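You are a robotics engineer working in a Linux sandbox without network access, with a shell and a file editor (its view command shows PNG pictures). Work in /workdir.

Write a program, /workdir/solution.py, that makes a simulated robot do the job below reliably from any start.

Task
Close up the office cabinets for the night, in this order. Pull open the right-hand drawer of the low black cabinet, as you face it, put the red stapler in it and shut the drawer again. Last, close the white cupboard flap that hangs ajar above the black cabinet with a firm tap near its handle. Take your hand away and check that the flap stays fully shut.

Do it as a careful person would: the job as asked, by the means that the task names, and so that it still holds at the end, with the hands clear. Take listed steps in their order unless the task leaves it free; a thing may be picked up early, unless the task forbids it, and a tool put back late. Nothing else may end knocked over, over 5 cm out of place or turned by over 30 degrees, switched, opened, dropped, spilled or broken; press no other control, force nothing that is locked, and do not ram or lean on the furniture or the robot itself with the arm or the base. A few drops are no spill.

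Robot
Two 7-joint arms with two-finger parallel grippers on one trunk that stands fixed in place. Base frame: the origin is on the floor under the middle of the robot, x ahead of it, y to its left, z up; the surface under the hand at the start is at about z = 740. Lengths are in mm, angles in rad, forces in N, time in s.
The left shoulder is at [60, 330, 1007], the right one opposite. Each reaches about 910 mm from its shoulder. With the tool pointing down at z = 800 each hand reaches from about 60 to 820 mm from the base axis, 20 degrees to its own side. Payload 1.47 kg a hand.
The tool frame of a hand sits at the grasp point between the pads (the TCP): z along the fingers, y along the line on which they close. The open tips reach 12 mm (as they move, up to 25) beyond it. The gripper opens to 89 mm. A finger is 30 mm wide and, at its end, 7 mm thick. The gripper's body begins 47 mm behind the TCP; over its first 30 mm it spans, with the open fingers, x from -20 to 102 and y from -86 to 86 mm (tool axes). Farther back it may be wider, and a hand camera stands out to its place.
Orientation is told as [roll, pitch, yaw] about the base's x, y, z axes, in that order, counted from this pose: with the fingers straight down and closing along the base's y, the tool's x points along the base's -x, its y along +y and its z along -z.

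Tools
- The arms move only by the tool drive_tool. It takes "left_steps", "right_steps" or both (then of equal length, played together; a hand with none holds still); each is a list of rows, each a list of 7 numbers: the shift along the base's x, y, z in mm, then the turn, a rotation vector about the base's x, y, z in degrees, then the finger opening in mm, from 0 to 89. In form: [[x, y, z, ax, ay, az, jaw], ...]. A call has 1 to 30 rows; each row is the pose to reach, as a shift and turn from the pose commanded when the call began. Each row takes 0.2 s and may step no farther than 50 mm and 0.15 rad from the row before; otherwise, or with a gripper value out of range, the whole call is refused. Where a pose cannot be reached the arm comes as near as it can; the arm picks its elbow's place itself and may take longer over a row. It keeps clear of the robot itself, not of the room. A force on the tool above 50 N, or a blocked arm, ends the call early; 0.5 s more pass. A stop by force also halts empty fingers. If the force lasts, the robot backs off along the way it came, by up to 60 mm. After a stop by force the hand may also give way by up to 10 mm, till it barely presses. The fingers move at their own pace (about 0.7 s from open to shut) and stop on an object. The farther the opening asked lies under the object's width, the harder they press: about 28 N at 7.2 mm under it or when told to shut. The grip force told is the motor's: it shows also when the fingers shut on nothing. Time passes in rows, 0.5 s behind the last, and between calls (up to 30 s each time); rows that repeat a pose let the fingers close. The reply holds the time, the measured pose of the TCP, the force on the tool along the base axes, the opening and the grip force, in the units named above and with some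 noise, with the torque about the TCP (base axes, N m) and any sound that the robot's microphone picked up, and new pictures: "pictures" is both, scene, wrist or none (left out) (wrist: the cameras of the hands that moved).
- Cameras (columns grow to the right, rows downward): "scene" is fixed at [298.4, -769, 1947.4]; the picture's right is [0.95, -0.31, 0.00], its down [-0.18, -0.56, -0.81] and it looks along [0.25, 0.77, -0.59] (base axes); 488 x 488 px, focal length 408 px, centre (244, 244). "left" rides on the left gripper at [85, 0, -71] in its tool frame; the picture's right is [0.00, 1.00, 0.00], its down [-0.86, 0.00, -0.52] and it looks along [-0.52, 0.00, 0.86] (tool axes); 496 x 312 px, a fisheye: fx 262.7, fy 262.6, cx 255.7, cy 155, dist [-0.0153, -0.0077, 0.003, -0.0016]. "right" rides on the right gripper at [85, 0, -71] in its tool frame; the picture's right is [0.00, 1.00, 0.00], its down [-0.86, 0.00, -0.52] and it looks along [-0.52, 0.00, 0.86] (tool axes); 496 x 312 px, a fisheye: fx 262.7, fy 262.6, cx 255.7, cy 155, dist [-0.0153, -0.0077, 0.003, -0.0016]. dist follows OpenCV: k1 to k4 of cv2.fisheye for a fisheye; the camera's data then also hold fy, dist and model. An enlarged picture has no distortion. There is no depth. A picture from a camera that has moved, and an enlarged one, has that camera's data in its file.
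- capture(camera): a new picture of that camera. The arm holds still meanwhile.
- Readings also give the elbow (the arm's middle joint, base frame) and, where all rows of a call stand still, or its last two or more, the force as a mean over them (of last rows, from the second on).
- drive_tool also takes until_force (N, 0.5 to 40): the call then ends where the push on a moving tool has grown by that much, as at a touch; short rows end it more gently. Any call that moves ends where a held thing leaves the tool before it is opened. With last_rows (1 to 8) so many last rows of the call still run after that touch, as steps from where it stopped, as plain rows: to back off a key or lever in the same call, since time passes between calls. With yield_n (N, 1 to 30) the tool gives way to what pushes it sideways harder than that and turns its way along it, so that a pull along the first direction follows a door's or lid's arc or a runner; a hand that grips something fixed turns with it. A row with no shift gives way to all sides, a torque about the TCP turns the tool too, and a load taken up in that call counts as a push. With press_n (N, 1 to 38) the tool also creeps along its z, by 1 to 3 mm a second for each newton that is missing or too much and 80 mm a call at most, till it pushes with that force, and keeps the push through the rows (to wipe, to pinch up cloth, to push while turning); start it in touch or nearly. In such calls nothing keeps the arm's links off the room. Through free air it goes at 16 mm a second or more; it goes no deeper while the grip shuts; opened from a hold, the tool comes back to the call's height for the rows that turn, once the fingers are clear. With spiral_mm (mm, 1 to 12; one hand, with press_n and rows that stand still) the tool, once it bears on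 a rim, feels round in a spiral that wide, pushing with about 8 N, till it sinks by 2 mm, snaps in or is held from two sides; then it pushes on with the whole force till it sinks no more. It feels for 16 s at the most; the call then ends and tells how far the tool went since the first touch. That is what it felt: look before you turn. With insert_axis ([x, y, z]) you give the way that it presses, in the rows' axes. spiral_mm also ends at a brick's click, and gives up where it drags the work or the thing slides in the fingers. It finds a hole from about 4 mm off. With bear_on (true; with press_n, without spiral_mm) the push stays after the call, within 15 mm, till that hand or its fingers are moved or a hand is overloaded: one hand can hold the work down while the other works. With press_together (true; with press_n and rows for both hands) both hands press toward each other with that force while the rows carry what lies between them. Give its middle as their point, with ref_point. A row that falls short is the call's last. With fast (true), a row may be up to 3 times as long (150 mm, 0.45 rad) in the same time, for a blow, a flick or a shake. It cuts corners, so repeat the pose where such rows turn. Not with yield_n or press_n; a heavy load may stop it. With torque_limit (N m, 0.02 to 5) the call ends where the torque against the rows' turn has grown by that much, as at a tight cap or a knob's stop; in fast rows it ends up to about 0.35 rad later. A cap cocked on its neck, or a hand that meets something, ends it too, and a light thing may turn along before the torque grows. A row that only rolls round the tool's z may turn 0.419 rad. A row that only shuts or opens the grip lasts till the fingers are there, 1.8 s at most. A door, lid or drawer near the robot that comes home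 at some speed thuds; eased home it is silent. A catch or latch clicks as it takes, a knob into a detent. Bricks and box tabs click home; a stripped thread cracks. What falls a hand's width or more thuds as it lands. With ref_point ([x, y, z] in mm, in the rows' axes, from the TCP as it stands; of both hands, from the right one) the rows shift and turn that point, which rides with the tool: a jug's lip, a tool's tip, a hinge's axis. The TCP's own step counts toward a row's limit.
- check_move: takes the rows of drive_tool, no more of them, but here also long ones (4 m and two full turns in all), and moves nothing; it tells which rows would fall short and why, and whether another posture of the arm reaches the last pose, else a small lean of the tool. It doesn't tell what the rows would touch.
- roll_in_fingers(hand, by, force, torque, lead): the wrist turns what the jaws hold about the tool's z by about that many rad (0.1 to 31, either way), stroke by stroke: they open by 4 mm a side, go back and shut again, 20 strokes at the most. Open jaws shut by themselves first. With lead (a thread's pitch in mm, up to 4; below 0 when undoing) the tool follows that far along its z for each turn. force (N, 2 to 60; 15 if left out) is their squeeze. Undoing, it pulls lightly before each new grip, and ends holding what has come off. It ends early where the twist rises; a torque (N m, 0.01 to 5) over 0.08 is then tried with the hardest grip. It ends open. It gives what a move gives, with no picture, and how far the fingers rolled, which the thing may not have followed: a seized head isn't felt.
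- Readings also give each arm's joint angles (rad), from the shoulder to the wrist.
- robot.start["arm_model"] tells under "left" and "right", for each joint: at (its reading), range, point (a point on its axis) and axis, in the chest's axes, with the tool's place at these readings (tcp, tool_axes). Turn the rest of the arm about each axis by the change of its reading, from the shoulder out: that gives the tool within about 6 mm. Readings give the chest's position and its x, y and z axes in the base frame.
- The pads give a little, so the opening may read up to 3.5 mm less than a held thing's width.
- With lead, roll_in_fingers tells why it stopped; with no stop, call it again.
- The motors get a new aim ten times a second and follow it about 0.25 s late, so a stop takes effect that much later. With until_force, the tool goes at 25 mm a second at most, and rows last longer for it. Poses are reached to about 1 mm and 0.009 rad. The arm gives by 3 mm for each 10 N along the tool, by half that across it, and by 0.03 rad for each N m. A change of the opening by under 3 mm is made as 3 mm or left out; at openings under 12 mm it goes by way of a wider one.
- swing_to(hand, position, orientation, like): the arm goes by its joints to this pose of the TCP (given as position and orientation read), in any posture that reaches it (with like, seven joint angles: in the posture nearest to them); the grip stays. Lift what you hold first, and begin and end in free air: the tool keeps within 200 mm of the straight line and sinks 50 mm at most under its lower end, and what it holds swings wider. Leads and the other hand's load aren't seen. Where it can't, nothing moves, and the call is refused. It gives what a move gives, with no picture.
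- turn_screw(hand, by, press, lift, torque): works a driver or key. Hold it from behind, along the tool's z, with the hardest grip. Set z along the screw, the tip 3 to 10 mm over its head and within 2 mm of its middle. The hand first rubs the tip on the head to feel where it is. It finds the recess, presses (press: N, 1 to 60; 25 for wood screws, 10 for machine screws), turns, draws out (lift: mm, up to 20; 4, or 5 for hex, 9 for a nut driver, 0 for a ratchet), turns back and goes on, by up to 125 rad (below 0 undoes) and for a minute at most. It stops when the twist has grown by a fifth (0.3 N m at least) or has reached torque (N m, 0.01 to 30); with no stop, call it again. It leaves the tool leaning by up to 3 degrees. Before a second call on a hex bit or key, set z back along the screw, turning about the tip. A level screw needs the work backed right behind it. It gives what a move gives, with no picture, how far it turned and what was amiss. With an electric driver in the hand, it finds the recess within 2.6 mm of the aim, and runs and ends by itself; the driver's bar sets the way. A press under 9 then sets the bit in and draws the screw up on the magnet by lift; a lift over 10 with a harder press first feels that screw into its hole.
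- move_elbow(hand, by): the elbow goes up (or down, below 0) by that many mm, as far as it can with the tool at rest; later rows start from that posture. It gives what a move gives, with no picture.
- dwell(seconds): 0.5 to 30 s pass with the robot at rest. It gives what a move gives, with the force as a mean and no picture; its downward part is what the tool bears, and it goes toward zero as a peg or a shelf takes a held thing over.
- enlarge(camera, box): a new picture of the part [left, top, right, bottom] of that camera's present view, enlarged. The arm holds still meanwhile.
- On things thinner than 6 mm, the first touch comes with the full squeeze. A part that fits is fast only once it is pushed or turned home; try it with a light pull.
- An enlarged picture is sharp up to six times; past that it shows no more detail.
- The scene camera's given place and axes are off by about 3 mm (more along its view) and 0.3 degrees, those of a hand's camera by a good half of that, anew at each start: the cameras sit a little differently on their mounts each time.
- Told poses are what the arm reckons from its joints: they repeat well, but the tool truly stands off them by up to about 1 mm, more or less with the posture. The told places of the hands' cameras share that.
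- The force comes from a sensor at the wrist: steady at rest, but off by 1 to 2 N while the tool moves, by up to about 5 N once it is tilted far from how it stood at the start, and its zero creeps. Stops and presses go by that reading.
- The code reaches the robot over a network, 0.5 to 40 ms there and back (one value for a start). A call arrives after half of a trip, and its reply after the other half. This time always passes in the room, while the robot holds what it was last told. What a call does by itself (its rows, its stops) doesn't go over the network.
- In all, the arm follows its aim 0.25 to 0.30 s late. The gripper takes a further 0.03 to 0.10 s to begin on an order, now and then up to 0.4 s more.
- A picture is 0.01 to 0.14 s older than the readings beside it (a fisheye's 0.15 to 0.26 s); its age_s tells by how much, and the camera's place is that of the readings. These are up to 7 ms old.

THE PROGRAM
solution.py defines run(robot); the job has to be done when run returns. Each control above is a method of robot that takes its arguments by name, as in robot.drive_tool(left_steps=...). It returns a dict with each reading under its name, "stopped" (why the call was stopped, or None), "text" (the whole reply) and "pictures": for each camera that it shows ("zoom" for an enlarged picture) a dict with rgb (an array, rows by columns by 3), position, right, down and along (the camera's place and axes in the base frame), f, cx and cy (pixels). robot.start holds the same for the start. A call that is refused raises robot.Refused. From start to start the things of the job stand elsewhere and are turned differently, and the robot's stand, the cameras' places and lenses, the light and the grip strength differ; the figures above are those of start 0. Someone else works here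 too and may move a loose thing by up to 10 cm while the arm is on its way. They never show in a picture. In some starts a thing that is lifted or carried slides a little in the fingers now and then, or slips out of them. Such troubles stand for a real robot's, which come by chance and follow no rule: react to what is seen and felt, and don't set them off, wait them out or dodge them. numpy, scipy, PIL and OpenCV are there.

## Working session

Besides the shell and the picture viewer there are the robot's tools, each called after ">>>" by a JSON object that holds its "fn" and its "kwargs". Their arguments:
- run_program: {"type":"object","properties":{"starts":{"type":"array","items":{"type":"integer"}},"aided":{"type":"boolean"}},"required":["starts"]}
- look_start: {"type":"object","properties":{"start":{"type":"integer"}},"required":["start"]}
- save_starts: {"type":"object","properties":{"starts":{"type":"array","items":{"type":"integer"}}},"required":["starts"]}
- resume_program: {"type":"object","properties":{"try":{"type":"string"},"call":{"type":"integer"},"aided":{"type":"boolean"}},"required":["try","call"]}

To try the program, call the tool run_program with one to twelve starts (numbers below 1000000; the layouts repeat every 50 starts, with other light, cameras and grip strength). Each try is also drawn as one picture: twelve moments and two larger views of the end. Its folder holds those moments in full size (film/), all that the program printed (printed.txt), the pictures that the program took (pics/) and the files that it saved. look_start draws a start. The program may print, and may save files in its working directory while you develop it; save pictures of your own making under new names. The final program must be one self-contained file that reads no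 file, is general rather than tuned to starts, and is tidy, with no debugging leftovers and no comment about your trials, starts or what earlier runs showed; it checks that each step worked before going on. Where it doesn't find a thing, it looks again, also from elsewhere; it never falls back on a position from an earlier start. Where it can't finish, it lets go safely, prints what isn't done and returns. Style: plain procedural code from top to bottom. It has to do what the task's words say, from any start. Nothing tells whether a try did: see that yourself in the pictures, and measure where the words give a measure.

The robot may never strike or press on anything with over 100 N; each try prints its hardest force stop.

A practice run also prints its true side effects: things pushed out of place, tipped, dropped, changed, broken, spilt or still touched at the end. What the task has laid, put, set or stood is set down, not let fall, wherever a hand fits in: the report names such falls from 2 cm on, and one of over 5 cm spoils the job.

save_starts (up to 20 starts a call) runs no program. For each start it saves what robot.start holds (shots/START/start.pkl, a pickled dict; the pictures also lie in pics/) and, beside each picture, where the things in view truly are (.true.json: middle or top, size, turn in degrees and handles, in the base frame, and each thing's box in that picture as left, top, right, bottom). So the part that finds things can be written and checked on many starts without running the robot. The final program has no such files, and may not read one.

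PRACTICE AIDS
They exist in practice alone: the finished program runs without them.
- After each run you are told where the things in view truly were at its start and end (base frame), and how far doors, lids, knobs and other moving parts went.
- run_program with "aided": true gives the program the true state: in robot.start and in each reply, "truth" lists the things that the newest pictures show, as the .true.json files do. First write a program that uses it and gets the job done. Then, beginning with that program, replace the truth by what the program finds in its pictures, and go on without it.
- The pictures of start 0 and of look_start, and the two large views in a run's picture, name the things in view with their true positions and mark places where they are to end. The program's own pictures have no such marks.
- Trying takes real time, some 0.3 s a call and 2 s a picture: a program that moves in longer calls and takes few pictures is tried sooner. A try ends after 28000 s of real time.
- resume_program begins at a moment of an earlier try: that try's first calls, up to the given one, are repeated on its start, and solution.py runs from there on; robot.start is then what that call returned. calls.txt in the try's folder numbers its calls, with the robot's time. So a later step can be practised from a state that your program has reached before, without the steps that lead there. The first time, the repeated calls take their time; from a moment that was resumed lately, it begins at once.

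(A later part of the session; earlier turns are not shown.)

```bash
cd /workdir && cat src/a_head.py src/c0_cam.py src/c1_cab.py
```

```text
"""Close up the office cabinets: stapler into the right-hand drawer, then tap the flap shut.

The left arm does the work. Places are told in the cabinet's frame: its origin is on the
floor under the middle of the shut drawer's handle, x runs to the right along the front,
y into the cabinet and z up. Where that frame stands is found from pictures at each run.
Lengths are in mm; headings, pitches and rolls are in degrees.
"""
from contextlib import suppress
from itertools import accumulate, chain, islice, product
from types import SimpleNamespace

import cv2
import numpy as np
from scipy import ndimage
from scipy.optimize import least_squares, minimize
from scipy.spatial.transform import Rotation

# Sizes of the furniture and the stapler.
COUNTER_Z = 955.0
DRAWER_FLOOR_Z = 812.0
HANDLE_Z = 858.0
HANDLE_LENGTH = 200.0
HANDLE_STANDOFF = 30.0
WALL_Y = 222.0
FLAP_HINGE_Z = 1778.0
FLAP_HEIGHT = 413.0
FLAP_MIDDLE_X = -204.0
FLAP_WIDTH = 604.0
FLAP_HANDLE_DOWN = 358.0
FLAP_AJAR = 20.0
STAPLER_LENGTH = 150.0
STAPLER_WIDTH = 38.0
STAPLER_BOX = (-STAPLER_LENGTH / 2, STAPLER_LENGTH / 2, -STAPLER_WIDTH / 2, STAPLER_WIDTH / 2, 0, 61)
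# The stapler's top falls from its mouth to its hinge: up to which x it has which height.
STAPLER_STEPS = [(10, 61), (35, 57), (55, 52), (75, 47)]

# What the arm keeps clear of, as boxes: x from, x to, y from, y to, z from, z to.
FIXED_BOXES = {
    "counter": (-1130, 800, 15, 600, 912, COUNTER_Z),
    "fronts": (-1130, 800, HANDLE_STANDOFF, 600, 0, 912),
    "other handles": (-1130, -230, -8, 30, 0, 870),
    "door handle": (100, 230, -8, 30, 0, 760),
    "papers": (-890, -250, 20, 230, COUNTER_Z, 967),
    "binders": (-1130, -460, WALL_Y, 600, 900, 1290),
    "archive": (-460, -20, 250, 600, 900, 1200),
    "cupboards": (-1130, 105, WALL_Y, 600, 1360, 2400),
    "wall": (105, 800, WALL_Y, 600, 900, 2400),
    "tall cupboard": (-2000, -1120, WALL_Y, 600, 0, 2400),
    "bottles": (157, 475, 105, 190, 900, 1270),
    "side table": (-15, 800, -1700, -228, 0, 742),
}
# The robot's own plate, mast and head, in the base frame.
ROBOT_BOXES = [(-170, 150, -460, 460, 0, 745), (-145, -65, -40, 40, 0, 1500), (-190, 30, -130, 130, 1450, 1750)]

# The arm as balls: link, middle (from the shoulder, with the arm upright) and radius.
ARM_BALLS = np.array([
    (1, 0, -70, 0, 60), (1, 0, -70, 70, 60), (1, 0, 0, 110, 60), (1, 0, 0, 180, 58),
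    (2, 15, -15, 235, 60), (2, 52, -25, 293, 60), (2, 52, 25, 293, 60),
    (3, 52, 80, 293, 58), (3, 10, 80, 340, 58), (3, -25, 65, 390, 58),
    (3, -25, 0, 390, 58), (3, -25, 0, 450, 55),
    (4, -25, 10, 510, 55), (4, -25, 55, 565, 55), (4, -25, 65, 635, 52),
    (5, -25, 0, 635, 52), (5, -60, 0, 670, 52), (5, -101, 0, 630, 52), (5, -101, 0, 685, 50),
], float)
# The hand without its fingers as balls: middle (tool axes) and radius.
HAND_BALLS = np.array([
    (0, -30, -68, 36), (0, 0, -68, 34), (0, 30, -68, 36), (0, -22, -115, 44), (0, 22, -115, 44),
    (0, 0, -160, 48), (0, 50, -165, 18), (-44, 0, -100, 30), (88, 0, -80, 30), (55, 0, -108, 18),
], float)
NO_LOAD = np.zeros((0, 4))
LEAST_GAP = 3.0
LEAST_ELBOW_BEND = 0.68
JOINT_MARGIN = 0.08
LARGEST_TURN = 2.6


class Trouble(Exception):
    """A step can't be finished."""


# ---------------------------------------------------------------- poses

def frame(position=(0, 0, 0), heading=0.0):
    """The upright frame at a position, turned about z by heading."""
    result = np.eye(4)
    result[:3, :3] = Rotation.from_euler("z", heading, degrees=True).as_matrix()
    result[:3, 3] = position
    return result


def hand_pose(position, heading, pitch, roll=0.0):
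    """The tool pointing along heading and pitch below level; at roll 0 its camera is on top."""
    result = frame(position)
    angles = [heading, pitch + 90, roll + 180]
    result[:3, :3] = Rotation.from_euler("ZYZ", angles, degrees=True).as_matrix()
    return result


def shifted(pose, by):
    return frame(by) @ pose


def backed(pose, distance):
    """The pose drawn back along the tool's own z."""
    return pose @ frame((0, 0, -distance))


def turned_about(pose, point, angle):
    """The pose turned about the upright line through a point."""
    return frame(point, angle) @ shifted(pose, -point)


def carry(pose, points):
    """Points given in a frame, told in that frame's parent."""
    return np.asarray(points, float) @ pose[:3, :3].T + pose[:3, 3]


def turn_between(start, end):
    return Rotation.from_matrix(end[:3, :3] @ start[:3, :3].T).as_rotvec()


def steps_through(start, poses, step=40.0):
    """Straight lines from start through the poses, cut into steps that a row can make."""
    result = []
    for end in poses:
        shift, turn = end[:3, 3] - start[:3, 3], turn_between(start, end)
        count = int(max(np.linalg.norm(shift) / step, np.linalg.norm(turn) / step * 300)) + 1
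        parts = np.arange(1, count + 1)[:, None] / count
        steps = np.tile(start, (count, 1, 1))
        steps[:, :3, 3] += parts * shift
        steps[:, :3, :3] = Rotation.from_rotvec(parts * turn).as_matrix() @ start[:3, :3]
        result.extend(steps)
        start = end
    return result


def flap_frame(angle):
    """At the middle of the flap's hinge: x along it, y into the panel, z up the panel."""
    result = frame((FLAP_MIDDLE_X, WALL_Y, FLAP_HINGE_Z))
    result[:3, :3] = Rotation.from_euler("x", -angle, degrees=True).as_matrix()
    return result


# ---------------------------------------------------------------- the arm's model

def joint_moves(axes, points, angles):
    """How each link is moved when the joints turn by these angles."""
    moves = np.tile(np.eye(4), (len(angles), 1, 1))
    moves[:, :3, :3] = Rotation.from_rotvec(axes * np.array(angles)[:, None]).as_matrix()
    moves[:, :3, 3] = points - np.einsum("nij,nj->ni", moves[:, :3, :3], points)
    return np.array(list(accumulate(moves, np.matmul)))


def moved_axes(moves, axes, points):
    turns = moves[:, :3, :3]
    return (np.einsum("nij,nj->ni", turns, axes),
            np.einsum("nij,nj->ni", turns, points) + moves[:, :3, 3])


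def tool_pose(arm, joints):
    return joint_moves(arm.axes, arm.points, joints)[-1] @ arm.tool


def upright_arm(start, side):
    """An arm's joint axes and tool in the base frame, with all joints at zero."""
    model = start["arm_model"][side]
    axes, points = np.array(model["axis"]), np.array(model["point"]) + start["chest position"]
    axes /= np.linalg.norm(axes, axis=1, keepdims=True)
    tool = frame(np.add(model["tcp"], start["chest position"]))
    tool[:3, :3] = Rotation.from_matrix(np.transpose(model["tool_axes"])).as_matrix()
    moves = joint_moves(axes, points, -np.array(model["at"]))
    axes, points = moved_axes(moves, axes, points)
    return SimpleNamespace(axes=axes, points=points, tool=moves[-1] @ tool,
                           range=np.array(model["range"]))


def hand_balls(jaw):
    """The hand with its fingers at this opening as balls, in the tool's axes."""
    tip = 25 - 13 * (jaw / 89) ** 2
    finger = np.array([(-11, 4, tip - 4, 5), (11, 4, tip - 4, 5), (-9, 7, tip - 18, 8),
                       (9, 7, tip - 18, 8), (0, 10, tip - 44, 16), (0, 30, tip - 78, 16)])
    finger[:, 1] += jaw / 2
    return np.vstack([HAND_BALLS, finger, finger * (1, -1, 1, 1)])


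def body_balls(arm, joints, jaw, load=NO_LOAD):
    """Middles (base frame) and radii of the balls that cover an arm, its hand and its load."""
    moves = joint_moves(arm.axes, arm.points, joints)
    own = moves[ARM_BALLS[:, 0].astype(int)]
    links = np.einsum("nij,nj->ni", own[:, :3, :3], ARM_BALLS[:, 1:4] + arm.points[0])
    hand = np.vstack([hand_balls(jaw), load])
    middles = np.vstack([links + own[:, :3, 3], carry(moves[-1] @ arm.tool, hand[:, :3])])
    return middles, np.r_[ARM_BALLS[:, 4], hand[:, 3]]


def next_posture(arm, joints, goal):
    """The joints that the arm takes on a short step to goal (base frame), or None."""
    start = joints
    for _ in range(8):
        moves = joint_moves(arm.axes, arm.points, joints)
        tool = moves[-1] @ arm.tool
        miss = np.r_[(goal[:3, 3] - tool[:3, 3]) / 300, turn_between(tool, goal)]
        if np.linalg.norm(miss) < 0.003:
            inside = np.abs(joints - arm.range.mean(1)) < np.ptp(arm.range, axis=1) / 2 - JOINT_MARGIN
            smooth = np.abs(joints - start).max() < 0.6
            return joints if inside.all() and smooth and joints[3] > LEAST_ELBOW_BEND else None
        axes, points = moved_axes(moves, arm.axes, arm.points)
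        jacobian = np.vstack([np.cross(axes, tool[:3, 3] - points).T / 300, axes.T])
        joints = joints + jacobian.T @ np.linalg.solve(jacobian @ jacobian.T + 1e-3 * np.eye(6), miss)
    return None


# ---------------------------------------------------------------- keeping clear

def room_boxes(job):
    """The furniture and the things on it as they are now: name, (frame, box in that frame)."""
    drawer, flap = frame((0, -job.drawer_out, 0)), flap_frame(job.flap_angle)
    half_flap, half_handle = FLAP_WIDTH / 2, HANDLE_LENGTH / 2 + 6
    boxes = {name: (np.eye(4), box) for name, box in FIXED_BOXES.items()}
    boxes.update({
        "drawer front": (drawer, (-216, 216, HANDLE_STANDOFF, 66, 783, 914)),
        "drawer handle": (drawer, (-half_handle, half_handle, -6, 30, HANDLE_Z - 6, HANDLE_Z + 6)),
        "drawer left": (drawer, (-210, -180, 50, 500, 783, 900)),
        "drawer right": (drawer, (180, 210, 50, 500, 783, 900)),
        "drawer floor": (drawer, (-210, 210, 50, 500, 783, DRAWER_FLOOR_Z)),
        "flap": (flap, (-half_flap, half_flap, 0, 20, -FLAP_HEIGHT, 0)),
        "flap handle": (flap, (-half_handle, half_handle, -38, 0,
                               -FLAP_HANDLE_DOWN - 7, -FLAP_HANDLE_DOWN + 7)),
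        "colour meter": (frame((105, -496, 740), -60), (-70, 70, -92, 92, 0, 232)),
    })
    if job.punch is not None:
        boxes["punch"] = (job.punch, (-60, 60, -55, 55, 0, 55))
        boxes["punch lever"] = (job.punch, (-58, 58, -55, 5, 0, 83))
    if job.stapler is not None:
        boxes["stapler"] = (job.stapler, STAPLER_BOX)
    return boxes


def packed(boxes):
    """A list of (frame, box) as three arrays: the inverse frames, the low corners, the high corners."""
    frames, sizes = (np.array(part, float) for part in zip(*boxes))
    return np.linalg.inv(frames), sizes[:, 0::2], sizes[:, 1::2]


def obstacles(job, without=()):
    """The boxes that are in the left arm's way now, placed in the base frame."""
    other = body_balls(job.arms["right"], job.now["right_joint angles"], 89)[0]
    own = [*ROBOT_BOXES, np.ravel([other.min(0) - 60, other.max(0) + 60], "F")]
    room = [(job.cabinet @ place, box) for name, (place, box) in room_boxes(job).items() if name not in without]
    return packed(room + [(np.eye(4), box) for box in own])


def gap(boxes, middles, radii):
    """The least distance between the balls (base frame) and the boxes."""
    frames, lows, highs = boxes
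    local = middles @ frames[:, :3, :3].transpose(0, 2, 1) + frames[:, None, :3, 3]
    outside = np.maximum(np.maximum(lows[:, None] - local, local - highs[:, None]), 0)
    return (np.linalg.norm(outside, axis=2) - radii).min()


def rehearse(job, joints, poses, jaw, without=(), load=NO_LOAD):
    """The joints after a move through the poses; None if it is out of reach or not clear."""
    if joints is None:
        return None
    arm, boxes = job.arms["left"], obstacles(job, without)
    start = tool_pose(arm, joints)
    least = min(LEAST_GAP, gap(boxes, *body_balls(arm, joints, jaw, load)) - 1)
    poses = [job.cabinet @ pose for pose in poses]
    if any(np.linalg.norm(turn_between(*leg)) > LARGEST_TURN for leg in zip([start, *poses], poses)):
        return None
    for step in steps_through(start, poses, 25.0):
        joints = next_posture(arm, joints, step)
        if joints is None or gap(boxes, *body_balls(arm, joints, jaw, load)) < least:
            return None
    return joints


# ---------------------------------------------------------------- pictures

RED = np.array([1.0, -1.0, 0.0])
BLUE = np.array([0.0, -1.2, 1.0])
# Where else to look from: a shift and a turn of the hand.
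OTHER_VIEWS = [((70, 0, 0), 0), ((100, -20, 0), -10), ((-60, -40, 40), 10), ((0, -80, 60), 0)]


def look(job):
    """A picture from the left hand's camera, taken once the arm has come to rest."""
    job.now = job.robot.dwell(seconds=0.5)
    return job.robot.capture(camera="left")["pictures"]["left"]


def pictures_from(job, *views):
    """Pictures from these poses and, for as long as more are asked for, from others near them."""
    for (shift, turn), view in product([((0, 0, 0), 0), *OTHER_VIEWS], views):
        if travel(job, shifted(turned_about(view, view[:3, 3], turn), shift)):
            yield look(job)


def camera_axes(picture):
    return np.array([picture["right"], picture["down"], picture["along"]])


def bent(picture, angle):
    """How far from the centre, in focal lengths, a ray at this angle meets the picture."""
    if picture.get("model") != "fisheye":
        return np.tan(np.minimum(angle, 1.5))
    angle = np.minimum(angle, 1.5)
    return angle * np.polyval([*picture["dist"][::-1], 1.0], angle ** 2)


def project(picture, points):
    """The pixels (column, row) at which points in the base frame are seen."""
    local = (points - picture["position"]) @ camera_axes(picture).T
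    aside = np.hypot(local[..., 0], local[..., 1]) + 1e-9
    scale = bent(picture, np.arctan2(aside, local[..., 2])) / aside
    focal = np.array([picture["f"], picture.get("fy", picture["f"])])
    return local[..., :2] * scale[..., None] * focal + (picture["cx"] - 0.5, picture["cy"] - 0.5)


def sight_lines(picture, pixels):
    """Unit directions in the base frame along which these pixels look."""
    focal = np.array([picture["f"], picture.get("fy", picture["f"])])
    flat = (pixels - np.array([picture["cx"] - 0.5, picture["cy"] - 0.5])) / focal
    aside = np.linalg.norm(flat, axis=-1, keepdims=True) + 1e-9
    angles = np.linspace(0, 1.4, 500)
    angle = np.interp(aside, bent(picture, angles), angles)
    return np.concatenate([flat / aside * np.sin(angle), np.cos(angle)], -1) @ camera_axes(picture)


def log_brightness(picture, blur):
    return np.log(cv2.GaussianBlur(picture["rgb"].mean(2).astype(np.float32), (0, 0), blur) + 6)


def values_at(job, picture, image, points):
    """What an image made from the picture holds where points in the cabinet's frame are seen."""
    pixels = project(picture, carry(job.cabinet, points))
    return ndimage.map_coordinates(image, [pixels[..., 1], pixels[..., 0]], order=1, mode="nearest")


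def hidden_by_arms(job, picture):
    """Which pixels the arms and fingers may cover, and the picture's rim, all with a margin."""
    height, width = picture["rgb"].shape[:2]
    lines = sight_lines(picture, np.dstack(np.meshgrid(np.arange(width), np.arange(height))))
    hidden = np.ones((height, width), bool)
    hidden[1:-1, 1:-1] = False
    for side, arm in job.arms.items():
        middles, radii = body_balls(arm, joints_now(job, side), job.now[side + "_grip_width"])
        middles += (told_pose(job, side) - tool_pose(arm, joints_now(job, side)))[:3, 3]
        for middle, radius in zip(middles - picture["position"], radii):
            if np.linalg.norm(middle) > 2 * radius:
                hidden |= lines @ middle > np.sqrt(middle @ middle - radius ** 2)
    return cv2.dilate(hidden.astype(np.uint8), np.ones((15, 15))) > 0


def coloured_patches(picture, colour):
    """The border pixels of the patches of a colour (weights of red, green, blue), strongest first."""
    rgb = cv2.GaussianBlur(picture["rgb"].astype(np.float32), (0, 0), 0.9)
    excess = rgb @ colour
    cores, count = ndimage.label(ndimage.binary_opening(excess > 0.25 * (rgb.max(2) + 12), iterations=2))
    weights = ndimage.sum(excess, cores, np.arange(1, count + 1))
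    for label in np.argsort(-weights)[:6] + 1:
        core = cores == label
        level = np.percentile(excess[core], 70)
        patches = ndimage.label(ndimage.binary_opening(excess > 0.45 * level, np.ones((3, 3))))[0]
        patch = patches == np.bincount(patches[core], patches[core] > 0).argmax()
        if 80 < patch.sum() < patch.size / 3:
            yield np.argwhere(patch & ~ndimage.binary_erosion(patch))[:, ::-1]


def outline_of(job, picture, pixels, hidden):
    """How far a patch reaches in each direction across the line of sight to it.

    Directions in which something hidden may be cutting the patch short are marked as cut,
    and so are a few that lie between such directions.
    """
    lines = sight_lines(picture, pixels) @ job.cabinet[:3, :3]
    sight = lines.mean(0) / np.linalg.norm(lines.mean(0))
    lengthwise = np.linalg.svd(lines - np.outer(lines @ sight, sight), full_matrices=False)[2][0]
    around = np.radians(np.arange(0, 360, 10))
    directions = np.outer(np.cos(around), lengthwise) + np.outer(np.sin(around), np.cross(sight, lengthwise))
    reach = lines @ directions.T / (lines @ sight)[:, None]
    outermost = reach > reach.max(0) - 1 / picture["f"]
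    cut = outermost[hidden[pixels[:, 1], pixels[:, 0]]].any(0)
    return SimpleNamespace(eye=carry(np.linalg.inv(job.cabinet), picture["position"]), sight=sight,
                           lengthwise=lengthwise, directions=directions, reach=reach.max(0),
                           cut=ndimage.grey_closing(cut, 7, mode="wrap"))


def outline_misfit(outline, points):
    """By how many mm the hull of the points stands out from the outline, in each direction."""
    lines = points - outline.eye
    depth = np.maximum(lines @ outline.sight, 20)
    misfit = ((lines @ outline.directions.T / depth[:, None]).max(0) - outline.reach) * depth.mean()
    return np.where(outline.cut, np.minimum(misfit, 0), misfit)


# ---------------------------------------------------------------- finding the cabinet

SHADES = {"counter": 0.25, "fronts": 0.0, "papers": 0.55, "binders": 0.45, "archive": 0.2, "cupboards": 1.0,
          "flap": 1.0, "wall": 1.0, "tall cupboard": 1.0, "bottles": 0.85, "side table": 0.3}
OTHER_SHADE = 0.35
LEAST_ROOM_MATCH = 0.5
LEAST_HANDLE_CONTRAST = 0.35


def shade_samples(job, picture, spacing):
    """The eye, and a grid of sight lines past the arms with the standardised brightness on each."""
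    free = np.argwhere(~hidden_by_arms(job, picture)[spacing // 2::spacing, spacing // 2::spacing])
    rows, columns = (free * spacing + spacing // 2).T
    brightness = log_brightness(picture, spacing / 4)[rows, columns]
    return (picture["position"], sight_lines(picture, np.c_[columns, rows]),
            (brightness - brightness.mean()) / brightness.std())


def likeness(boxes, samples, places, heading):
    """For each place of the cabinet, how well its dark and white parts match the picture."""
    eye, lines, brightness = samples
    turn, nearest, shades = frame(heading=heading)[:3, :3], np.inf, OTHER_SHADE
    for to_box, low, high, shade in zip(*boxes, SHADES.values()):
        eyes = carry(to_box, (eye - places) @ turn).T[:, :, None]
        slowness = 1 / (to_box[:3, :3] @ turn.T @ lines.T + 1e-9)[:, None]
        first, second = ((side[:, None, None] - eyes) * slowness for side in (low, high))
        enter, leave = np.minimum(first, second).max(0), np.maximum(first, second).min(0)
        hit = (0 < enter) & (enter < leave) & (enter < nearest)
        nearest, shades = np.where(hit, enter, nearest), np.where(hit, shade, shades)
    return shades @ brightness / len(brightness) / (shades.std(1) + 0.02)


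def rough_cabinet(job, picture):
    """The cabinet's frame to a few cm from the room's dark and white parts, and how well they match."""
    room = room_boxes(job)
    boxes = packed([room[name] for name in SHADES])
    coarse, fine = (shade_samples(job, picture, spacing) for spacing in (20, 5))
    stands = np.array(list(product(range(-900, 301, 60), range(-800, -300, 60), [0])))
    guesses = []
    for heading in range(-120, 121, 6):
        places = carry(frame(heading=heading), -stands)
        scores = likeness(boxes, coarse, places, heading)
        guesses.append((-scores.max(), *places[scores.argmax(), :2], heading))
    fits = [minimize(lambda guess: -likeness(boxes, fine, np.array([[*guess[:2], 0]]), guess[2])[0], first,
                     method="Nelder-Mead", options={"initial_simplex": first + np.diag([40, 40, 4, 0])[:, :3],
                                                    "xatol": 0.5, "fatol": 1e-3})
            for first in np.array(sorted(guesses))[:4, 1:]]
    best = min(fits, key=lambda fit: fit.fun)
    return frame((*best.x[:2], 0), best.x[2]), -best.fun
```

```bash
cd /workdir && cat src/c2_fit.py | sed -n 1,140p; cat tools/base.py tools/eval_ends.py tools/off.py 2>/dev/null | head -150; cat runs/055_start193/pics/121_left.json; cat mk.sh
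```

```text
def handle_contrast(job, picture, image, guesses):
    """How clearly a bright bow handle stands out at each guess of (x, y, heading)."""
    bar = [((x, 0, HANDLE_Z), (0, 11, 0)) for x in np.linspace(-88, 88, 17)]
    posts = [((x, y, HANDLE_Z), (11, 0, 0)) for x in (-100, 100) for y in (11, 15, 19, 23, 27)]
    middles, aside = np.array(bar + posts).transpose(1, 0, 2)
    points = np.array([middles, middles - aside, middles + aside])
    turns = Rotation.from_euler("z", guesses[:, 2:], degrees=True).as_matrix()
    points = np.einsum("gij,spj->sgpi", turns, points) + (guesses * (1, 1, 0))[:, None]
    on, *beside = values_at(job, picture, image, points)
    return (on - np.maximum(*beside)).mean(1)


def find_handle(job, view, xs, ys, headings):
    """The pose on the floor under the drawer's handle, sought near these guesses."""
    guesses = np.array(list(product(xs, ys, headings)), float)
    for picture in pictures_from(job, view):
        image = log_brightness(picture, 1.2)
        first = guesses[handle_contrast(job, picture, image, guesses).argmax()]
        fit = minimize(lambda guess: -handle_contrast(job, picture, image, guess[None])[0], first,
                       method="Nelder-Mead",
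                       options={"initial_simplex": first + np.diag([2, 2, 1, 0])[:, :3], "xatol": 0.05})
        if -fit.fun > LEAST_HANDLE_CONTRAST:
            return frame((*fit.x[:2], 0), fit.x[2])
    raise Trouble("the drawer's handle is not to be seen")


def find_cabinet(job):
    """Find the cabinet roughly with the fixed camera, then closely by its drawer's handle."""
    park_right_arm(job)
    for _ in range(3):
        cabinet, match = rough_cabinet(job, job.robot.capture(camera="scene")["pictures"]["scene"])
        if match > LEAST_ROOM_MATCH:
            job.cabinet, near = cabinet, range(-60, 61, 4)
            job.cabinet = cabinet @ find_handle(job, OVERVIEW, near, near, range(-8, 9, 2))
            go_to_overview(job)
            return
    raise Trouble("the cabinet is not to be seen")


def measure_drawer(job):
    view = shifted(OVERVIEW, (0, -0.7 * job.drawer_out, 0))
    job.drawer_out = max(0.0, -find_handle(job, view, range(-12, 13, 4), range(-380, 21, 3), [0])[1, 3])


# ---------------------------------------------------------------- finding the stapler and the hole punch

# The red arm's cross-sections from mouth to hinge: x, half width, z of bottom, shoulder and top.
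RED_ARM_SECTIONS = [(-67, 7, 48, 55, 56), (-60, 14.5, 49, 55, 59), (-32, 17, 45, 54, 59), (0, 17.6, 40, 52, 57.5),
                    (35, 17, 35, 46, 51), (67, 15, 31, 39.5, 43), (71, 7, 32, 40, 41)]
RED_ARM = np.array([(x, side * share * half, z) for x, half, *heights in RED_ARM_SECTIONS
                    for share, z in zip((1, 1, 0.55), heights) for side in (-1, 1)])
BLUE_LEVER = np.array([(side * x, y, z) for x, y, z in [(49, -62, 84), (54, -40, 75), (49, 37, 41), (50, -23, 36)]
                       for side in (-1, 1)])
LARGEST_MISFIT = 4.0


def resting(roll):
    """The stapler's frame when it rests at the origin, upright (roll 0) or on a side (roll 90 or -90)."""
    pose = frame((0, 0, STAPLER_WIDTH / 2 if roll else 25))
    pose[:3, :3] = Rotation.from_euler("x", roll, degrees=True).as_matrix()
    return pose @ frame((0, 0, -25))


def fit_outline(outline, shape, rest, surface):
    """The poses of a shape resting on a surface that fit the outline, end for end, with their misfits."""
    points = carry(rest, shape)
    ends = outline.sight + 0.01 * np.outer((-1, 1), outline.lengthwise)
    ends = outline.eye + ends * (surface + points[:, 2].mean() - outline.eye[2]) / np.minimum(ends[:, 2:], -0.05)
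    along = np.degrees(np.arctan2(*(ends[1] - ends[0])[1::-1]))

    def placed(guess):
        return frame((*guess[:2], surface), guess[2])

    for heading in (along, along + 180):
        middle = ends.mean(0) - carry(frame(heading=heading), points.mean(0))
        fit = least_squares(lambda guess: outline_misfit(outline, carry(placed(guess), points)),
                            (*middle[:2], heading), max_nfev=30)
        yield np.sqrt(np.sum(fit.fun ** 2) / np.sum(~outline.cut)), placed(fit.x) @ rest


def in_drawer(job, pose):
    """Whether a pose lies on the part of the drawer's floor that can be seen."""
    x, y, z = pose[:3, 3]
    return z < HANDLE_Z and abs(x) < 190 and 50 - job.drawer_out < y < 70


def on_counter(pose):
    x, y, z = pose[:3, 3]
    return z > HANDLE_Z and abs(x) < 500 and 15 < y < 400


def sightings(job, picture, colour, shape, rolls, largest_cut):
    """The poses on the counter or in the drawer in which a coloured shape fits the picture, best first."""
    hidden = hidden_by_arms(job, picture)
    outlines = [outline_of(job, picture, pixels, hidden) for pixels in coloured_patches(picture, colour)]
    fits = [fit for outline, roll, surface in product(outlines, rolls, (COUNTER_Z, DRAWER_FLOOR_Z))
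            if outline.cut.mean() < largest_cut for fit in fit_outline(outline, shape, resting(roll), surface)]
    return [pose for misfit, pose in sorted(fits, key=lambda fit: fit[0])
            if (on_counter(pose) and misfit < LARGEST_MISFIT)
            or (in_drawer(job, pose) and misfit < 2 * LARGEST_MISFIT)]


def stapler_seen(job, picture):
    """Note where the stapler is, and the hole punch beside it, if the picture shows them whole."""
    job.punch = next(iter(sightings(job, picture, BLUE, BLUE_LEVER, [0], 0.3)), job.punch)
    poses = sightings(job, picture, RED, RED_ARM, (0, 90, -90), 0.3)
    job.stapler = next(iter(poses), job.stapler)
    return bool(poses)


def find_stapler(job):
    """Look for the stapler on the counter and in the drawer."""
    go_to_overview(job)
    pictures = pictures_from(job, OVERVIEW, shifted(OVERVIEW, (0, -140, -40)))
    if not any(stapler_seen(job, picture) for picture in pictures):
        raise Trouble("the stapler is not to be seen")


def apart(first, second):
    """How far the stapler's ends lie apart in two poses."""
    ends = [(-STAPLER_LENGTH / 2, 0, 25), (STAPLER_LENGTH / 2, 0, 25)]
    return np.linalg.norm(carry(first, ends) - carry(second, ends), axis=1).max()


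def stapler_stayed(job, picture, tolerance=12.0):
    """Whether a close picture shows the stapler where it is expected. If so, its pose is refined."""
    roll = 90 * round(job.stapler[2, 1])
    for pose in sightings(job, picture, RED, RED_ARM, [roll], 0.9):
        if apart(pose, job.stapler) < tolerance:
            job.stapler = pose
            return True
    return False


def red_extent(picture):
    """The left, top, right and bottom of the strongest red patch in a picture."""
    pixels = next(coloured_patches(picture, RED), np.zeros((1, 2)))
    return np.r_[pixels.min(0), pixels.max(0)]
import numpy as np, cv2, pickle
from scipy.spatial.transform import Rotation as Rot
np.set_printoptions(precision=3,suppress=True,linewidth=160)
R0=np.diag([-1.,1.,-1.])
def unit(v):
    v=np.asarray(v,float); return v/np.linalg.norm(v)
def pose(r,h): return np.array(r[h+'_position'],float), Rot.from_euler('xyz',r[h+'_orientation']).as_matrix()@R0
def rpy(R): return Rot.from_matrix(R@R0).as_euler('xyz').tolist()
def tool(yaw,pitch,roll=0):
    """z along heading yaw, pitch below horizontal; camera on top at roll 0 (deg)"""
    y,p=np.radians(yaw),np.radians(pitch)
    z=np.array([np.cos(y)*np.cos(p),np.sin(y)*np.cos(p),-np.sin(p)]); x=np.array([np.cos(y)*np.sin(p),np.sin(y)*np.sin(p),np.cos(p)])
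    return np.column_stack([x,np.cross(z,x),z])@Rot.from_euler('z',roll,degrees=True).as_matrix()
def rod(a,t):
    K=np.array([[0,-a[2],a[1]],[a[2],0,-a[0]],[-a[1],a[0],0]]); return np.eye(3)+np.sin(t)*K+(1-np.cos(t))*K@K
def fk(m,q,chest=np.array([0,0,1007.])):
    R=np.eye(3); t=chest.copy(); P=[];A=[];F=[]
    for i in range(7):
        p=np.array(m['point'][i]); a=unit(m['axis'][i]); P.append(R@p+t); A.append(R@a)
        Ri=rod(a,q[i]-m['at'][i]); t=t+R@(p-Ri@p); R=R@Ri; F.append((R,t))
    return R@np.array(m['tcp'])+t, R@np.array(m['tool_axes']).T, np.array(P), np.array(A), F
def jac(p,P,A): return np.vstack([np.cross(A,p-P).T/300,A.T])
def ik(m,p,R,q,it=100):
    q=np.array(q,float); lim=np.array(m['range'])
    for k in range(it):
        pp,RR,P,A,_=fk(m,q); e=np.r_[(p-pp)/300,Rot.from_matrix(R@RR.T).as_rotvec()]
        n=np.linalg.norm(e)
        if n<1e-3: return q
        J=jac(pp,P,A); dq=J.T@np.linalg.solve(J@J.T+1e-3*np.eye(6),e*min(1,0.3/n))
        q=np.clip(q+dq,lim[:,0]+.05,lim[:,1]-.05)
    return None
def project(c,P):
    d=np.asarray(P,float)-c['position']; x=d@np.array(c['right']); y=d@np.array(c['down']); z=d@np.array(c['along'])
    if c.get('model')=='fisheye':
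        r=np.hypot(x,y)+1e-9; th=np.arctan2(r,z); k=c['dist']; td=th*(1+k[0]*th**2+k[1]*th**4+k[2]*th**6+k[3]*th**8)
        return np.stack([c['cx']+c['f']*td*x/r,c['cy']+c['fy']*td*y/r],-1)
    return np.stack([c['cx']+c['f']*x/z,c['cy']+c.get('fy',c['f'])*y/z],-1)
def cabframe(T):
    dr=[t for t in T if t['name']=='right base drawer'][0]; n=unit(dr['axis']); o=np.array(dr['handles'][0])-n*dr['now']; o[2]=0
    C=np.array([[-n[1],n[0],0],-n,[0,0,1]]).T
    return C,o,np.degrees(np.arctan2(C[1,0],C[0,0]))
class H:
    def __init__(s,robot):
        s.robot=robot; s.r=robot.start; s.jaw={h:min(89,s.r[h+'_grip_width']) for h in('left','right')}; s.log=[]
    def show(s,h,tag=''):
        r=s.r; print(tag,'t',r['t'],'p',r[h+'_position'],'F',r[h+'_force'],'w',r[h+'_grip_width'],'q',r[h+'_joint angles'],'stop',r['stopped'],[l for l in r['text'].split('\n') if not l.startswith(('left','right','chest','t:','pictures'))],[(t['name'][:9],t['now']) for t in r.get('truth',[]) if t['name'] in('right base drawer','right cupboard flap')])
    def rows(s,h,p,R=None,jaw=None,step=40,n=None):
        p0,R0_=pose(s.r,h); R=R0_ if R is None else R
        if jaw is not None: s.jaw[h]=jaw
        d=p-p0; w=Rot.from_matrix(R@R0_.T).as_rotvec()
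        n=n or int(max(1,np.ceil(np.linalg.norm(d)/step),np.ceil(np.linalg.norm(w)/0.13)))
        return [list(d*k/n)+list(np.degrees(w)*k/n)+[s.jaw[h]] for k in range(1,n+1)]
    def go(s,h,p,R=None,jaw=None,step=40,n=None,hold=0,**kw):
        rows=s.rows(h,p,R,jaw,step,n); rows+=rows[-1:]*hold
        q0=s.r[h+'_joint angles']; a=pose(s.r,h)
        s.r=s.robot.drive_tool(**{h+'_steps':rows},**kw); s.show(h,'go'); s.log.append((h,q0,a,rows,s.r[h+'_joint angles'])); return s.r
    def rel(s,h,ds,**kw):
        s.r=s.robot.drive_tool(**{h+'_steps':[list(map(float,d))+[0,0,0,s.jaw[h]] for d in ds]},**kw); s.show(h,'rel'); return s.r
    def swing(s,h,p,R,like=None):
        kw={} if like is None else dict(like=list(map(float,like)))
        s.r=s.robot.swing_to(hand=h,position=list(map(float,p)),orientation=rpy(R),**kw); s.show(h,'swing'); return s.r
def iks(m,p,R,n=40,seed=0):
    rng=np.random.default_rng(seed); out=[]; lim=np.array(m['range'])
    for k in range(n):
        q=ik(m,p,R,rng.uniform(lim[:,0],lim[:,1])*0.8)
        if q is not None: out.append(q)
    return out
def save(name,obj): pickle.dump(obj,open(name+'.pkl','wb'))
import sys,pickle,glob
from multiprocessing import Pool
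for f in('a_head','b_move','c0_cam','c1_cab','c2_fit'): exec(open('/workdir/src/%s.py'%f).read())
arms=pickle.load(open('/workdir/tmp/arms.pkl','rb'))
def one(path):
    out=[]
    try: D=pickle.load(open(path,'rb'))
    except Exception: return out
    for i,d in enumerate(D):
        if d.get('tag') not in('stapler_stayed','stapler_seen') or 'now' not in d or 'out' not in d: continue
        T={t['name']:t for t in d['truth']}.get('stapler')
        if not T or T['tilt']>2 or abs(T['foot_top_z'][0]-955)>2: continue
        job=SimpleNamespace(now=d['now'],arms=arms,cabinet=d['cabinet'],drawer_out=d['out'],stapler=d['stapler'],punch=None)
        P=np.linalg.inv(d['cabinet'])@frame(T['centre'][:2]+[955],T['yaw']); pic=d['pic']; hid=hidden_by_arms(job,pic); best=None
        for px in coloured_patches(pic,RED):
            o=outline_of(job,pic,px,hid)
            if o.cut.mean()>=.9: continue
            F=sorted(fit_outline(o,RED_ARM,resting(0),COUNTER_Z),key=lambda f:apart(f[1],P))
            if apart(F[0][1],P)<20: best=(path.split('/')[-2],i,round(float(np.linalg.norm(o.eye-P[:3,3]))),round(float(o.cut.mean()),2),round(float(F[0][0]),2),round(float(F[1][0]),2),d['now']['left_grip_width']<70); break
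        if best: out.append(best)
    return out
if __name__=='__main__':
    with Pool() as P: R=sum(P.map(one,sorted(glob.glob('/workdir/runs/0[12-9]*/data.pkl')),1),[])
    pickle.dump(R,open('/workdir/tmp/ends.pkl','wb'))
    for lo,hi in((0,150),(150,200),(200,300),(300,900)):
        Q=[r for r in R if lo<=r[2]<hi]; q=np.array([r[5]/r[4] for r in Q])
        print(lo,hi,len(Q),'ratio flipped/right: min %.2f p5 %.2f med %.2f'%(q.min(),np.percentile(q,5),np.median(q)),'wrong',(q<1).sum(),[r[:6] for r in Q if r[5]<r[4]][:6])
import sys,pickle,json,time; import numpy as np
exec(open('/workdir/src/a_head.py').read())
np.set_printoptions(precision=2,suppress=True,linewidth=170)
STANDS={'A':((718,28),-45),'B':((754,-7),-45),'C':((683,-7),-45),'D':((438,528),0),'E':((438,478),0)}
st=pickle.load(open('/workdir/shots/0/start.pkl','rb'))
def mkjob(s):
    (x,y),a=STANDS[s]
    return SimpleNamespace(arms={h:upright_arm(st,h) for h in('left','right')},cabinet=frame((x,y,0),a),drawer_out=0,flap_angle=20,punch=frame((-168,162,955),20),stapler=None)
def toolat(job,q):
    a=job.arms['left']; return np.linalg.inv(job.cabinet)@joint_moves(a.axes,a.points,q)[-1]@a.tool
def elbow(job,q):
    a=job.arms['left']; return carry(np.linalg.inv(job.cabinet),moved_axes(joint_moves(a.axes,a.points,q),a.axes,a.points)[1][3])
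def trace(job,q,poses,jaw,without=()):
    a=job.arms['left']; b=obstacles(job,without); g=1e9
    for k,s in enumerate(steps_through(job.cabinet@toolat(job,q),[job.cabinet@p for p in poses],25)):
        q2=next_posture(a,q,s)
        if q2 is None: print('   FAIL at',k,q); return None
        q=q2; m,r=body_balls(a,q,jaw); g=min(g,gap(b,m[:19],r[:19]))
    print('   q',q,'elbow',elbow(job,q).round(),'armgap %.0f'%g,'handgap end %.0f'%gap(b,m[19:],r[19:])); return q
q_start=np.array(st['left_joint angles'])
{"position": [358.5, 240.4, 1574.4], "right": [0.5835, -0.8122, 0.0022], "down": [-0.4184, -0.3029, -0.8563], "along": [0.6961, 0.4987, -0.5166], "f": 262.7, "cx": 255.7, "cy": 155.0, "fy": 262.6, "dist": [-0.0153, -0.0077, 0.003, -0.0016], "model": "fisheye", "age_s": 0.231}#!/bin/bash
cd /workdir
cat src/a_head.py src/b_move.py src/c0_cam.py src/c1_cab.py src/c2_fit.py src/d_steps.py > solution.py
case $1 in spy) cat tools/spy.py >> solution.py;; esac
```

```bash
cd /workdir && cat src/b_move.py; cat tools/spy.py; cat tools/fake.py | head -80
```

```text
# ---------------------------------------------------------------- moving

TOOL_AT_ZERO = np.diag([-1.0, 1.0, -1.0])
TRAVEL_Z = 1120.0
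OVERVIEW = hand_pose((-90, -100, 1190), 45, 30)


def told_pose(job, side="left"):
    """A tool's measured pose in the base frame."""
    pose = frame(job.now[side + "_position"])
    pose[:3, :3] = Rotation.from_euler("xyz", job.now[side + "_orientation"]).as_matrix() @ TOOL_AT_ZERO
    return pose


def hand(job):
    """The left tool's measured pose in the cabinet's frame."""
    return np.linalg.inv(job.cabinet) @ told_pose(job)


def joints_now(job, side="left"):
    return np.array(job.now[side + "_joint angles"])


def play(job, side, steps, jaw, **options):
    """Drive a tool over steps in the base frame. Returns why it was stopped, or None."""
    start = told_pose(job, side)
    for first in range(0, len(steps), 30):
        part = steps[first:first + 30]
        rows = [np.r_[step[:3, 3] - start[:3, 3], np.degrees(turn_between(start, step)), jaw].tolist()
                for step in part]
        job.now = job.robot.drive_tool(**{side + "_steps": rows}, **options)
        if job.now["stopped"]:
            break
        start = part[-1]
    return job.now["stopped"]


def drive(job, poses, step=40.0, **options):
    """Drive the left tool through poses in the cabinet's frame."""
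    steps = steps_through(told_pose(job), [job.cabinet @ pose for pose in poses], step)
    return play(job, "left", steps, job.jaw, **options)


def set_jaw(job, opening, **options):
    """Open or shut the fingers with the tool at rest. Returns the opening reached."""
    job.jaw = float(opening)
    play(job, "left", [told_pose(job)] * 3, job.jaw, **options)
    return job.now["left_grip_width"]


def supposing(job, **changes):
    """A copy of what is known, with changes, to plan a later move in."""
    return SimpleNamespace(**{**vars(job), **changes})


def at_travel_height(pose):
    return shifted(pose, (0, 0, max(0.0, TRAVEL_Z - pose[2, 3])))


def ways_to(job, goal, lead_in):
    """Lists of poses that end at goal, the plainest first. Some go by the lead-in poses."""
    here = hand(job)
    up = [at_travel_height(here), at_travel_height(goal)]
    yield [goal]
    if lead_in:
        yield [*lead_in, goal]
    yield [up[0], goal]
    yield [*up, goal]
    yield [shifted(goal, (0, 0, min(here[2, 3], TRAVEL_Z) - goal[2, 3])), goal]
    yield [up[0], OVERVIEW, *lead_in, goal]
    halfway = shifted(here, (goal[:3, 3] - here[:3, 3]) / 2 + (0, -60, -20))
    for roll in (-90, 90):
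        yield [halfway @ frame(heading=roll), *lead_in, goal]


def detours_to(job, goal):
    """Ways to goal by one pose that is drawn at random near the middle of the straight way."""
    steps, chance = steps_through(hand(job), [goal], 10.0), np.random.default_rng(0)
    for roll in (0, 180) * 20:
        middle = shifted(steps[len(steps) // 2], chance.normal((0, -30, 30), 70))
        yield [middle @ frame(heading=roll), goal]


def first_clear(job, ways, jaw, without=()):
    """The first way that is clear and the joints at its end, or (None, None)."""
    for way in ways:
        joints = rehearse(job, joints_now(job), way, jaw, without)
        if joints is not None:
            return way, joints
    return None, None


def plan_way(job, goal, jaw, lead_in=()):
    return first_clear(job, ways_to(job, goal, lead_in), jaw)


def follow(job, way, jaw=None):
    """Drive along a planned way through free air and make sure that the tool got there."""
    job.jaw = job.jaw if jaw is None else float(jaw)
    for poses, tolerance in ((way, 3.0), (way[-1:], 10.0)):
        stopped = drive(job, poses)
        if stopped:
            raise Trouble(f"the arm was stopped on its way: {stopped}")
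        if np.linalg.norm(hand(job)[:3, 3] - way[-1][:3, 3]) < tolerance:
            return
    raise Trouble("the arm did not get to its place")


def travel(job, goal):
    """Go to goal and open the fingers. False, with nothing moved, if there is no clear way."""
    way, _ = first_clear(job, chain(ways_to(job, goal, ()), detours_to(job, goal)), 89.0)
    if way:
        follow(job, way, 89.0)
    return way is not None


def go_to_overview(job):
    """Go to where the hand's camera overlooks the cabinet, in the posture it had there first."""
    if not travel(job, OVERVIEW):
        raise Trouble("there is no clear way for the arm")
    joints, boxes = joints_now(job), obstacles(job)
    if job.posture is None:
        job.posture = joints
    swing = (body_balls(job.arms["left"], between, job.jaw) for between in np.linspace(joints, job.posture, 20))
    if np.abs(joints - job.posture).max() > 0.25 and all(gap(boxes, *balls) > LEAST_GAP for balls in swing):
        with suppress(job.robot.Refused):
            job.now = job.robot.swing_to(hand="left", position=list(job.now["left_position"]),
                                         orientation=list(job.now["left_orientation"]),
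                                         like=job.posture.tolist())


def withdraw(job, ways, without):
    """Draw the hand back from the things named in without, by the first clear way."""
    way, _ = first_clear(job, ways, job.jaw, without)
    if way:
        follow(job, way)


def park_right_arm(job):
    """Turn the right arm outward about its shoulder, out of the way and out of the view."""
    shoulder, pose = job.arms["right"].points[0], told_pose(job, "right")
    arc = [turned_about(pose, shoulder, -turn) for turn in (25, 50)]
    play(job, "right", steps_through(pose, arc), 89.0)

# ---- dev only
np.set_printoptions(precision=2,suppress=True,linewidth=200)
import pickle
def heading_of(pose): return np.degrees(np.arctan2(pose[1, 0], pose[0, 0]))
_log=open('trace.txt','w'); DATA=[]; _J=[]
def log(*a): print(*a,file=_log); _log.flush()
def _extra(r): return [l for l in r['text'].split('\n') if not l.startswith(('left','right','chest','t:','pictures','stopped'))] or ''
_play=play
def play(job,side,steps,jaw,**o):
    s=_play(job,side,steps,jaw,**o)
    if job.cabinet is not None and side=="left":
        r=job.now; e=np.linalg.norm(told_pose(job)[:3,3]-steps[-1][:3,3])
        log('   play',side[0],'t%.0f n%d'%(r['t'],len(steps)),hand(job)[:3,3].round(),'miss %.0f'%e,'F',(np.array(r[side+'_force'])@job.cabinet[:3,:3]).round(1),'T',np.array(r[side+'_torque']),'w',r[side+'_grip_width'],'q',joints_now(job).round(1),o or '',(s or '')[:100],_extra(r))
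    return s
def look(job):
    job.now = job.robot.dwell(seconds=0.5)
    r=job.robot.capture(camera="left"); pic=r["pictures"]["left"]
    DATA.append(dict(tag='look',pic=pic,truth=r.get('truth',[]),cabinet=job.cabinet,out=job.drawer_out,side="left",stapler=job.stapler,now={k:v for k,v in job.now.items() if k not in('pictures','arm_model')}))
    return pic
def _P(p): return None if p is None else '%s h%.0f r%.0f'%(p[:3,3].round(),heading_of(p),np.degrees(np.arctan2(p[2,1],p[2,2])))
def _true(job):
    T={t['name']:t for t in DATA[-1]['truth']} if DATA else {}
    o=[]
    if 'stapler' in T: t=T['stapler']; o.append('stapler '+_P(np.linalg.inv(job.cabinet)@frame(t['centre'][:2]+[t['foot_top_z'][0]],t['yaw']))+' tilt %d'%t['tilt'])
    if 'right base drawer' in T: t=T['right base drawer']; o.append('handle %s out %.1f'%(carry(np.linalg.inv(job.cabinet),t['handles'][0]).round(),t['now']))
    if 'right cupboard flap' in T: o.append('flap %.1f'%T['right cupboard flap']['now'])
    return 'TRUE '+'; '.join(o) if o else ''
def _wrap(name,what):
    f=globals()[name]
    def g(job,*a,**k):
        try: r=f(job,*a,**k)
        except Trouble as e: log(name,'TROUBLE',e); raise
        if DATA and name!='plan_carry' and DATA[-1]['tag']=='look': DATA[-1]['tag']=name
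        if what: log(name,'#%d'%(len(DATA)-1),r if isinstance(r,(bool,float,np.bool_)) else '',what(job),_true(job))
        return r
    globals()[name]=g
_wrap('find_cabinet',lambda j:_P(j.cabinet)); _wrap('measure_drawer',lambda j:'%.1f'%j.drawer_out); _wrap('measure_flap',lambda j:j.flap_angle)
_wrap('find_stapler',lambda j:(_P(j.stapler),'punch',_P(j.punch))); _wrap('stapler_stayed',lambda j:_P(j.stapler)); _wrap('joint_width',lambda j:''); _wrap('stapler_seen',lambda j:_P(j.stapler)); _wrap('lift_stapler',lambda j:(red_extent(DATA[-2]['pic']),red_extent(DATA[-1]['pic']),j.now['left_grip_width'],j.now['left_gripper_force'],'lean%.0f pitch%.0f h%.0f'%(np.degrees(np.arcsin(abs(hand(j)[2,1]))),np.degrees(np.arcsin(-hand(j)[2,2])),hand(j)[2,3]-967)))
STEPS[0]=(STEPS[0][0],find_cabinet)
_run=run
def run(robot):
    try: _run(robot)
    finally: pickle.dump(DATA,open('data.pkl','wb'))
# kinematic stand-in for the robot, to test the planning offline
import sys,pickle,time,os,numpy as np
from multiprocessing import Pool
for f in('a_head','b_move','c0_cam','c1_cab','c2_fit','d_steps'): exec(open('/workdir/src/%s.py'%f).read())
np.set_printoptions(precision=2,suppress=True,linewidth=170)
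STANDS={'A':((718,28),-45),'B':((754,-7),-45),'C':((683,-7),-45),'D':((438,528),0),'E':((438,478),0)}
st=pickle.load(open('/workdir/shots/0/start.pkl','rb'))
def heading_of(pose): return np.degrees(np.arctan2(pose[1, 0], pose[0, 0]))
def setq(job,side,q):
    a=job.arms[side]; T=joint_moves(a.axes,a.points,q)[-1]@a.tool
    job.now={**job.now,side+'_joint angles':q,side+'_position':T[:3,3],side+'_orientation':Rotation.from_matrix(T[:3,:3]@TOOL_AT_ZERO).as_euler('xyz'),'stopped':None}
def play(job,side,steps,jaw,**o):
    q=joints_now(job,side); W=job.W
    global JOINT_MARGIN,LEAST_ELBOW_BEND
    keep=JOINT_MARGIN,LEAST_ELBOW_BEND; JOINT_MARGIN,LEAST_ELBOW_BEND=0,0.5
    stopped=None
    try:
      for s in steps_through(told_pose(job,side),steps,25 if 'until_force' not in o else 4):
        if side=='left':
            h=np.linalg.inv(job.cabinet)@s
            if W.held is not None and 'until_force' in o:
                P=h@W.held; z=carry(P,(0,0,25))[2]-(25 if P[2,2]>.5 else 19)
                if z<(DRAWER_FLOOR_Z if P[1,3]<15 else COUNTER_Z): stopped='touch'; break
            if W.bar and h[1,3]>0: stopped='touch'; break
        q=next_posture(job.arms[side],q,s)
        if q is None: raise Trouble('FAKE: fell short')
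        setq(job,side,q)
    finally: JOINT_MARGIN,LEAST_ELBOW_BEND=keep
    if side=='left':
        h=hand(job); w=jaw
        if o.get('fast'): W.flap=0
        if W.held is not None: W.stapler=h@W.held
        if W.bar: W.out=max(0,-h[1,3]-8)
        if jaw>0:
            if W.held is not None: W.stapler=frame((*W.stapler[:2,3],0),heading_of(W.stapler))@frame((0,0,DRAWER_FLOOR_Z if W.stapler[1,3]<15 else COUNTER_Z))@frame((0,0,resting(W.roll)[2,3]))@shifted(resting(W.roll),-resting(W.roll)[:3,3])
            W.held=None; W.bar=False
        elif abs(h[2,3]-HANDLE_Z)<10 and abs(h[1,3]+W.out)<20 and W.held is None: W.bar=True; w=11
        elif W.held is not None or np.linalg.norm(h[:3,3]-carry(W.stapler,(0,0,40)))<85:
            if W.held is None: W.grips.append((side,h,W.stapler))
            W.held=np.linalg.inv(h)@W.stapler; w=36
        job.now[side+'_grip_width']=w; W.qs.append(q)
    return stopped
def go(job,p):
    for _ in pictures_from(job,p): return
    raise Trouble('no way to view')
def look(job): return None
def red_extent(p): return np.zeros(4)
def stapler_seen(job,p): job.stapler=job.W.stapler; return True
def find_stapler(job): go_to_overview(job); job.stapler=job.W.stapler
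def stapler_stayed(job,p,tolerance=0): job.stapler=job.W.stapler; return True
def measure_drawer(job): go(job,shifted(OVERVIEW,(0,-job.drawer_out*0.7,0))); job.drawer_out=job.W.out
def measure_flap(job): go(job,FLAP_VIEW); job.flap_angle=job.W.flap
def mk(stand,sp):
    (x,y),a=stand; roll=sp[3] if len(sp)>3 else 0
    job=SimpleNamespace(now=dict(st),side='left',arms={h:upright_arm(st,h) for h in('left','right')},cabinet=frame((x,y,0),a),drawer_out=0,flap_angle=20,punch=frame((-168,162,955),20),stapler=frame((sp[0],sp[1],955),sp[2])@resting(roll),jaw=89.,posture=None,failed_holds=[],robot=SimpleNamespace())
    job.robot.dwell=lambda seconds: job.now
    job.robot.Refused=KeyError
    def swing_to(hand,position,orientation,like): setq(job,'left',np.array(like)); return job.now
    job.robot.swing_to=swing_to
    job.W=SimpleNamespace(held=None,bar=False,out=0,flap=20,stapler=job.stapler,grips=[],qs=[],roll=roll)
    return job
def describe(job):
    return ['l%.0f p%.0f x%.0f h%.0f s%.0f'%(np.degrees(np.arcsin(abs(h[2,1]))),np.degrees(np.arcsin(-h[2,2])),(np.linalg.inv(P)@h)[0,3],h[2,3]-955,np.degrees(np.arcsin(abs(h[:3,1]@P[:3,0])))) for s,h,P in job.W.grips]
def one(arg):
    name,stand,sp=arg; job=mk(stand,sp); t=time.time()
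    try:
        park_right_arm(job); go_to_overview(job); open_drawer(job); put_stapler_away(job); shut_drawer(job); tap_flap_shut(job); r='ok'
    except Trouble as e: r=str(e)
    return name,tuple(np.round(sp).astype(int).tolist()),r,round(time.time()-t),describe(job)
def only_stapler(arg):
    name,stand,sp=arg; job=mk(stand,sp); t=time.time()
    try:
        park_right_arm(job); go_to_overview(job); job.drawer_out=job.W.out=296; put_stapler_away(job); r='ok'
    except Trouble as e: r=str(e)
    return name,tuple(np.round(sp).astype(int).tolist()),r,round(time.time()-t),describe(job)
def known():
    import json,glob
    out=[]
    for k in range(30):
        T=[t for f in glob.glob('/workdir/shots/%d/**/*scene*.true.json'%k,recursive=True) for t in json.load(open(f))['things']]
```

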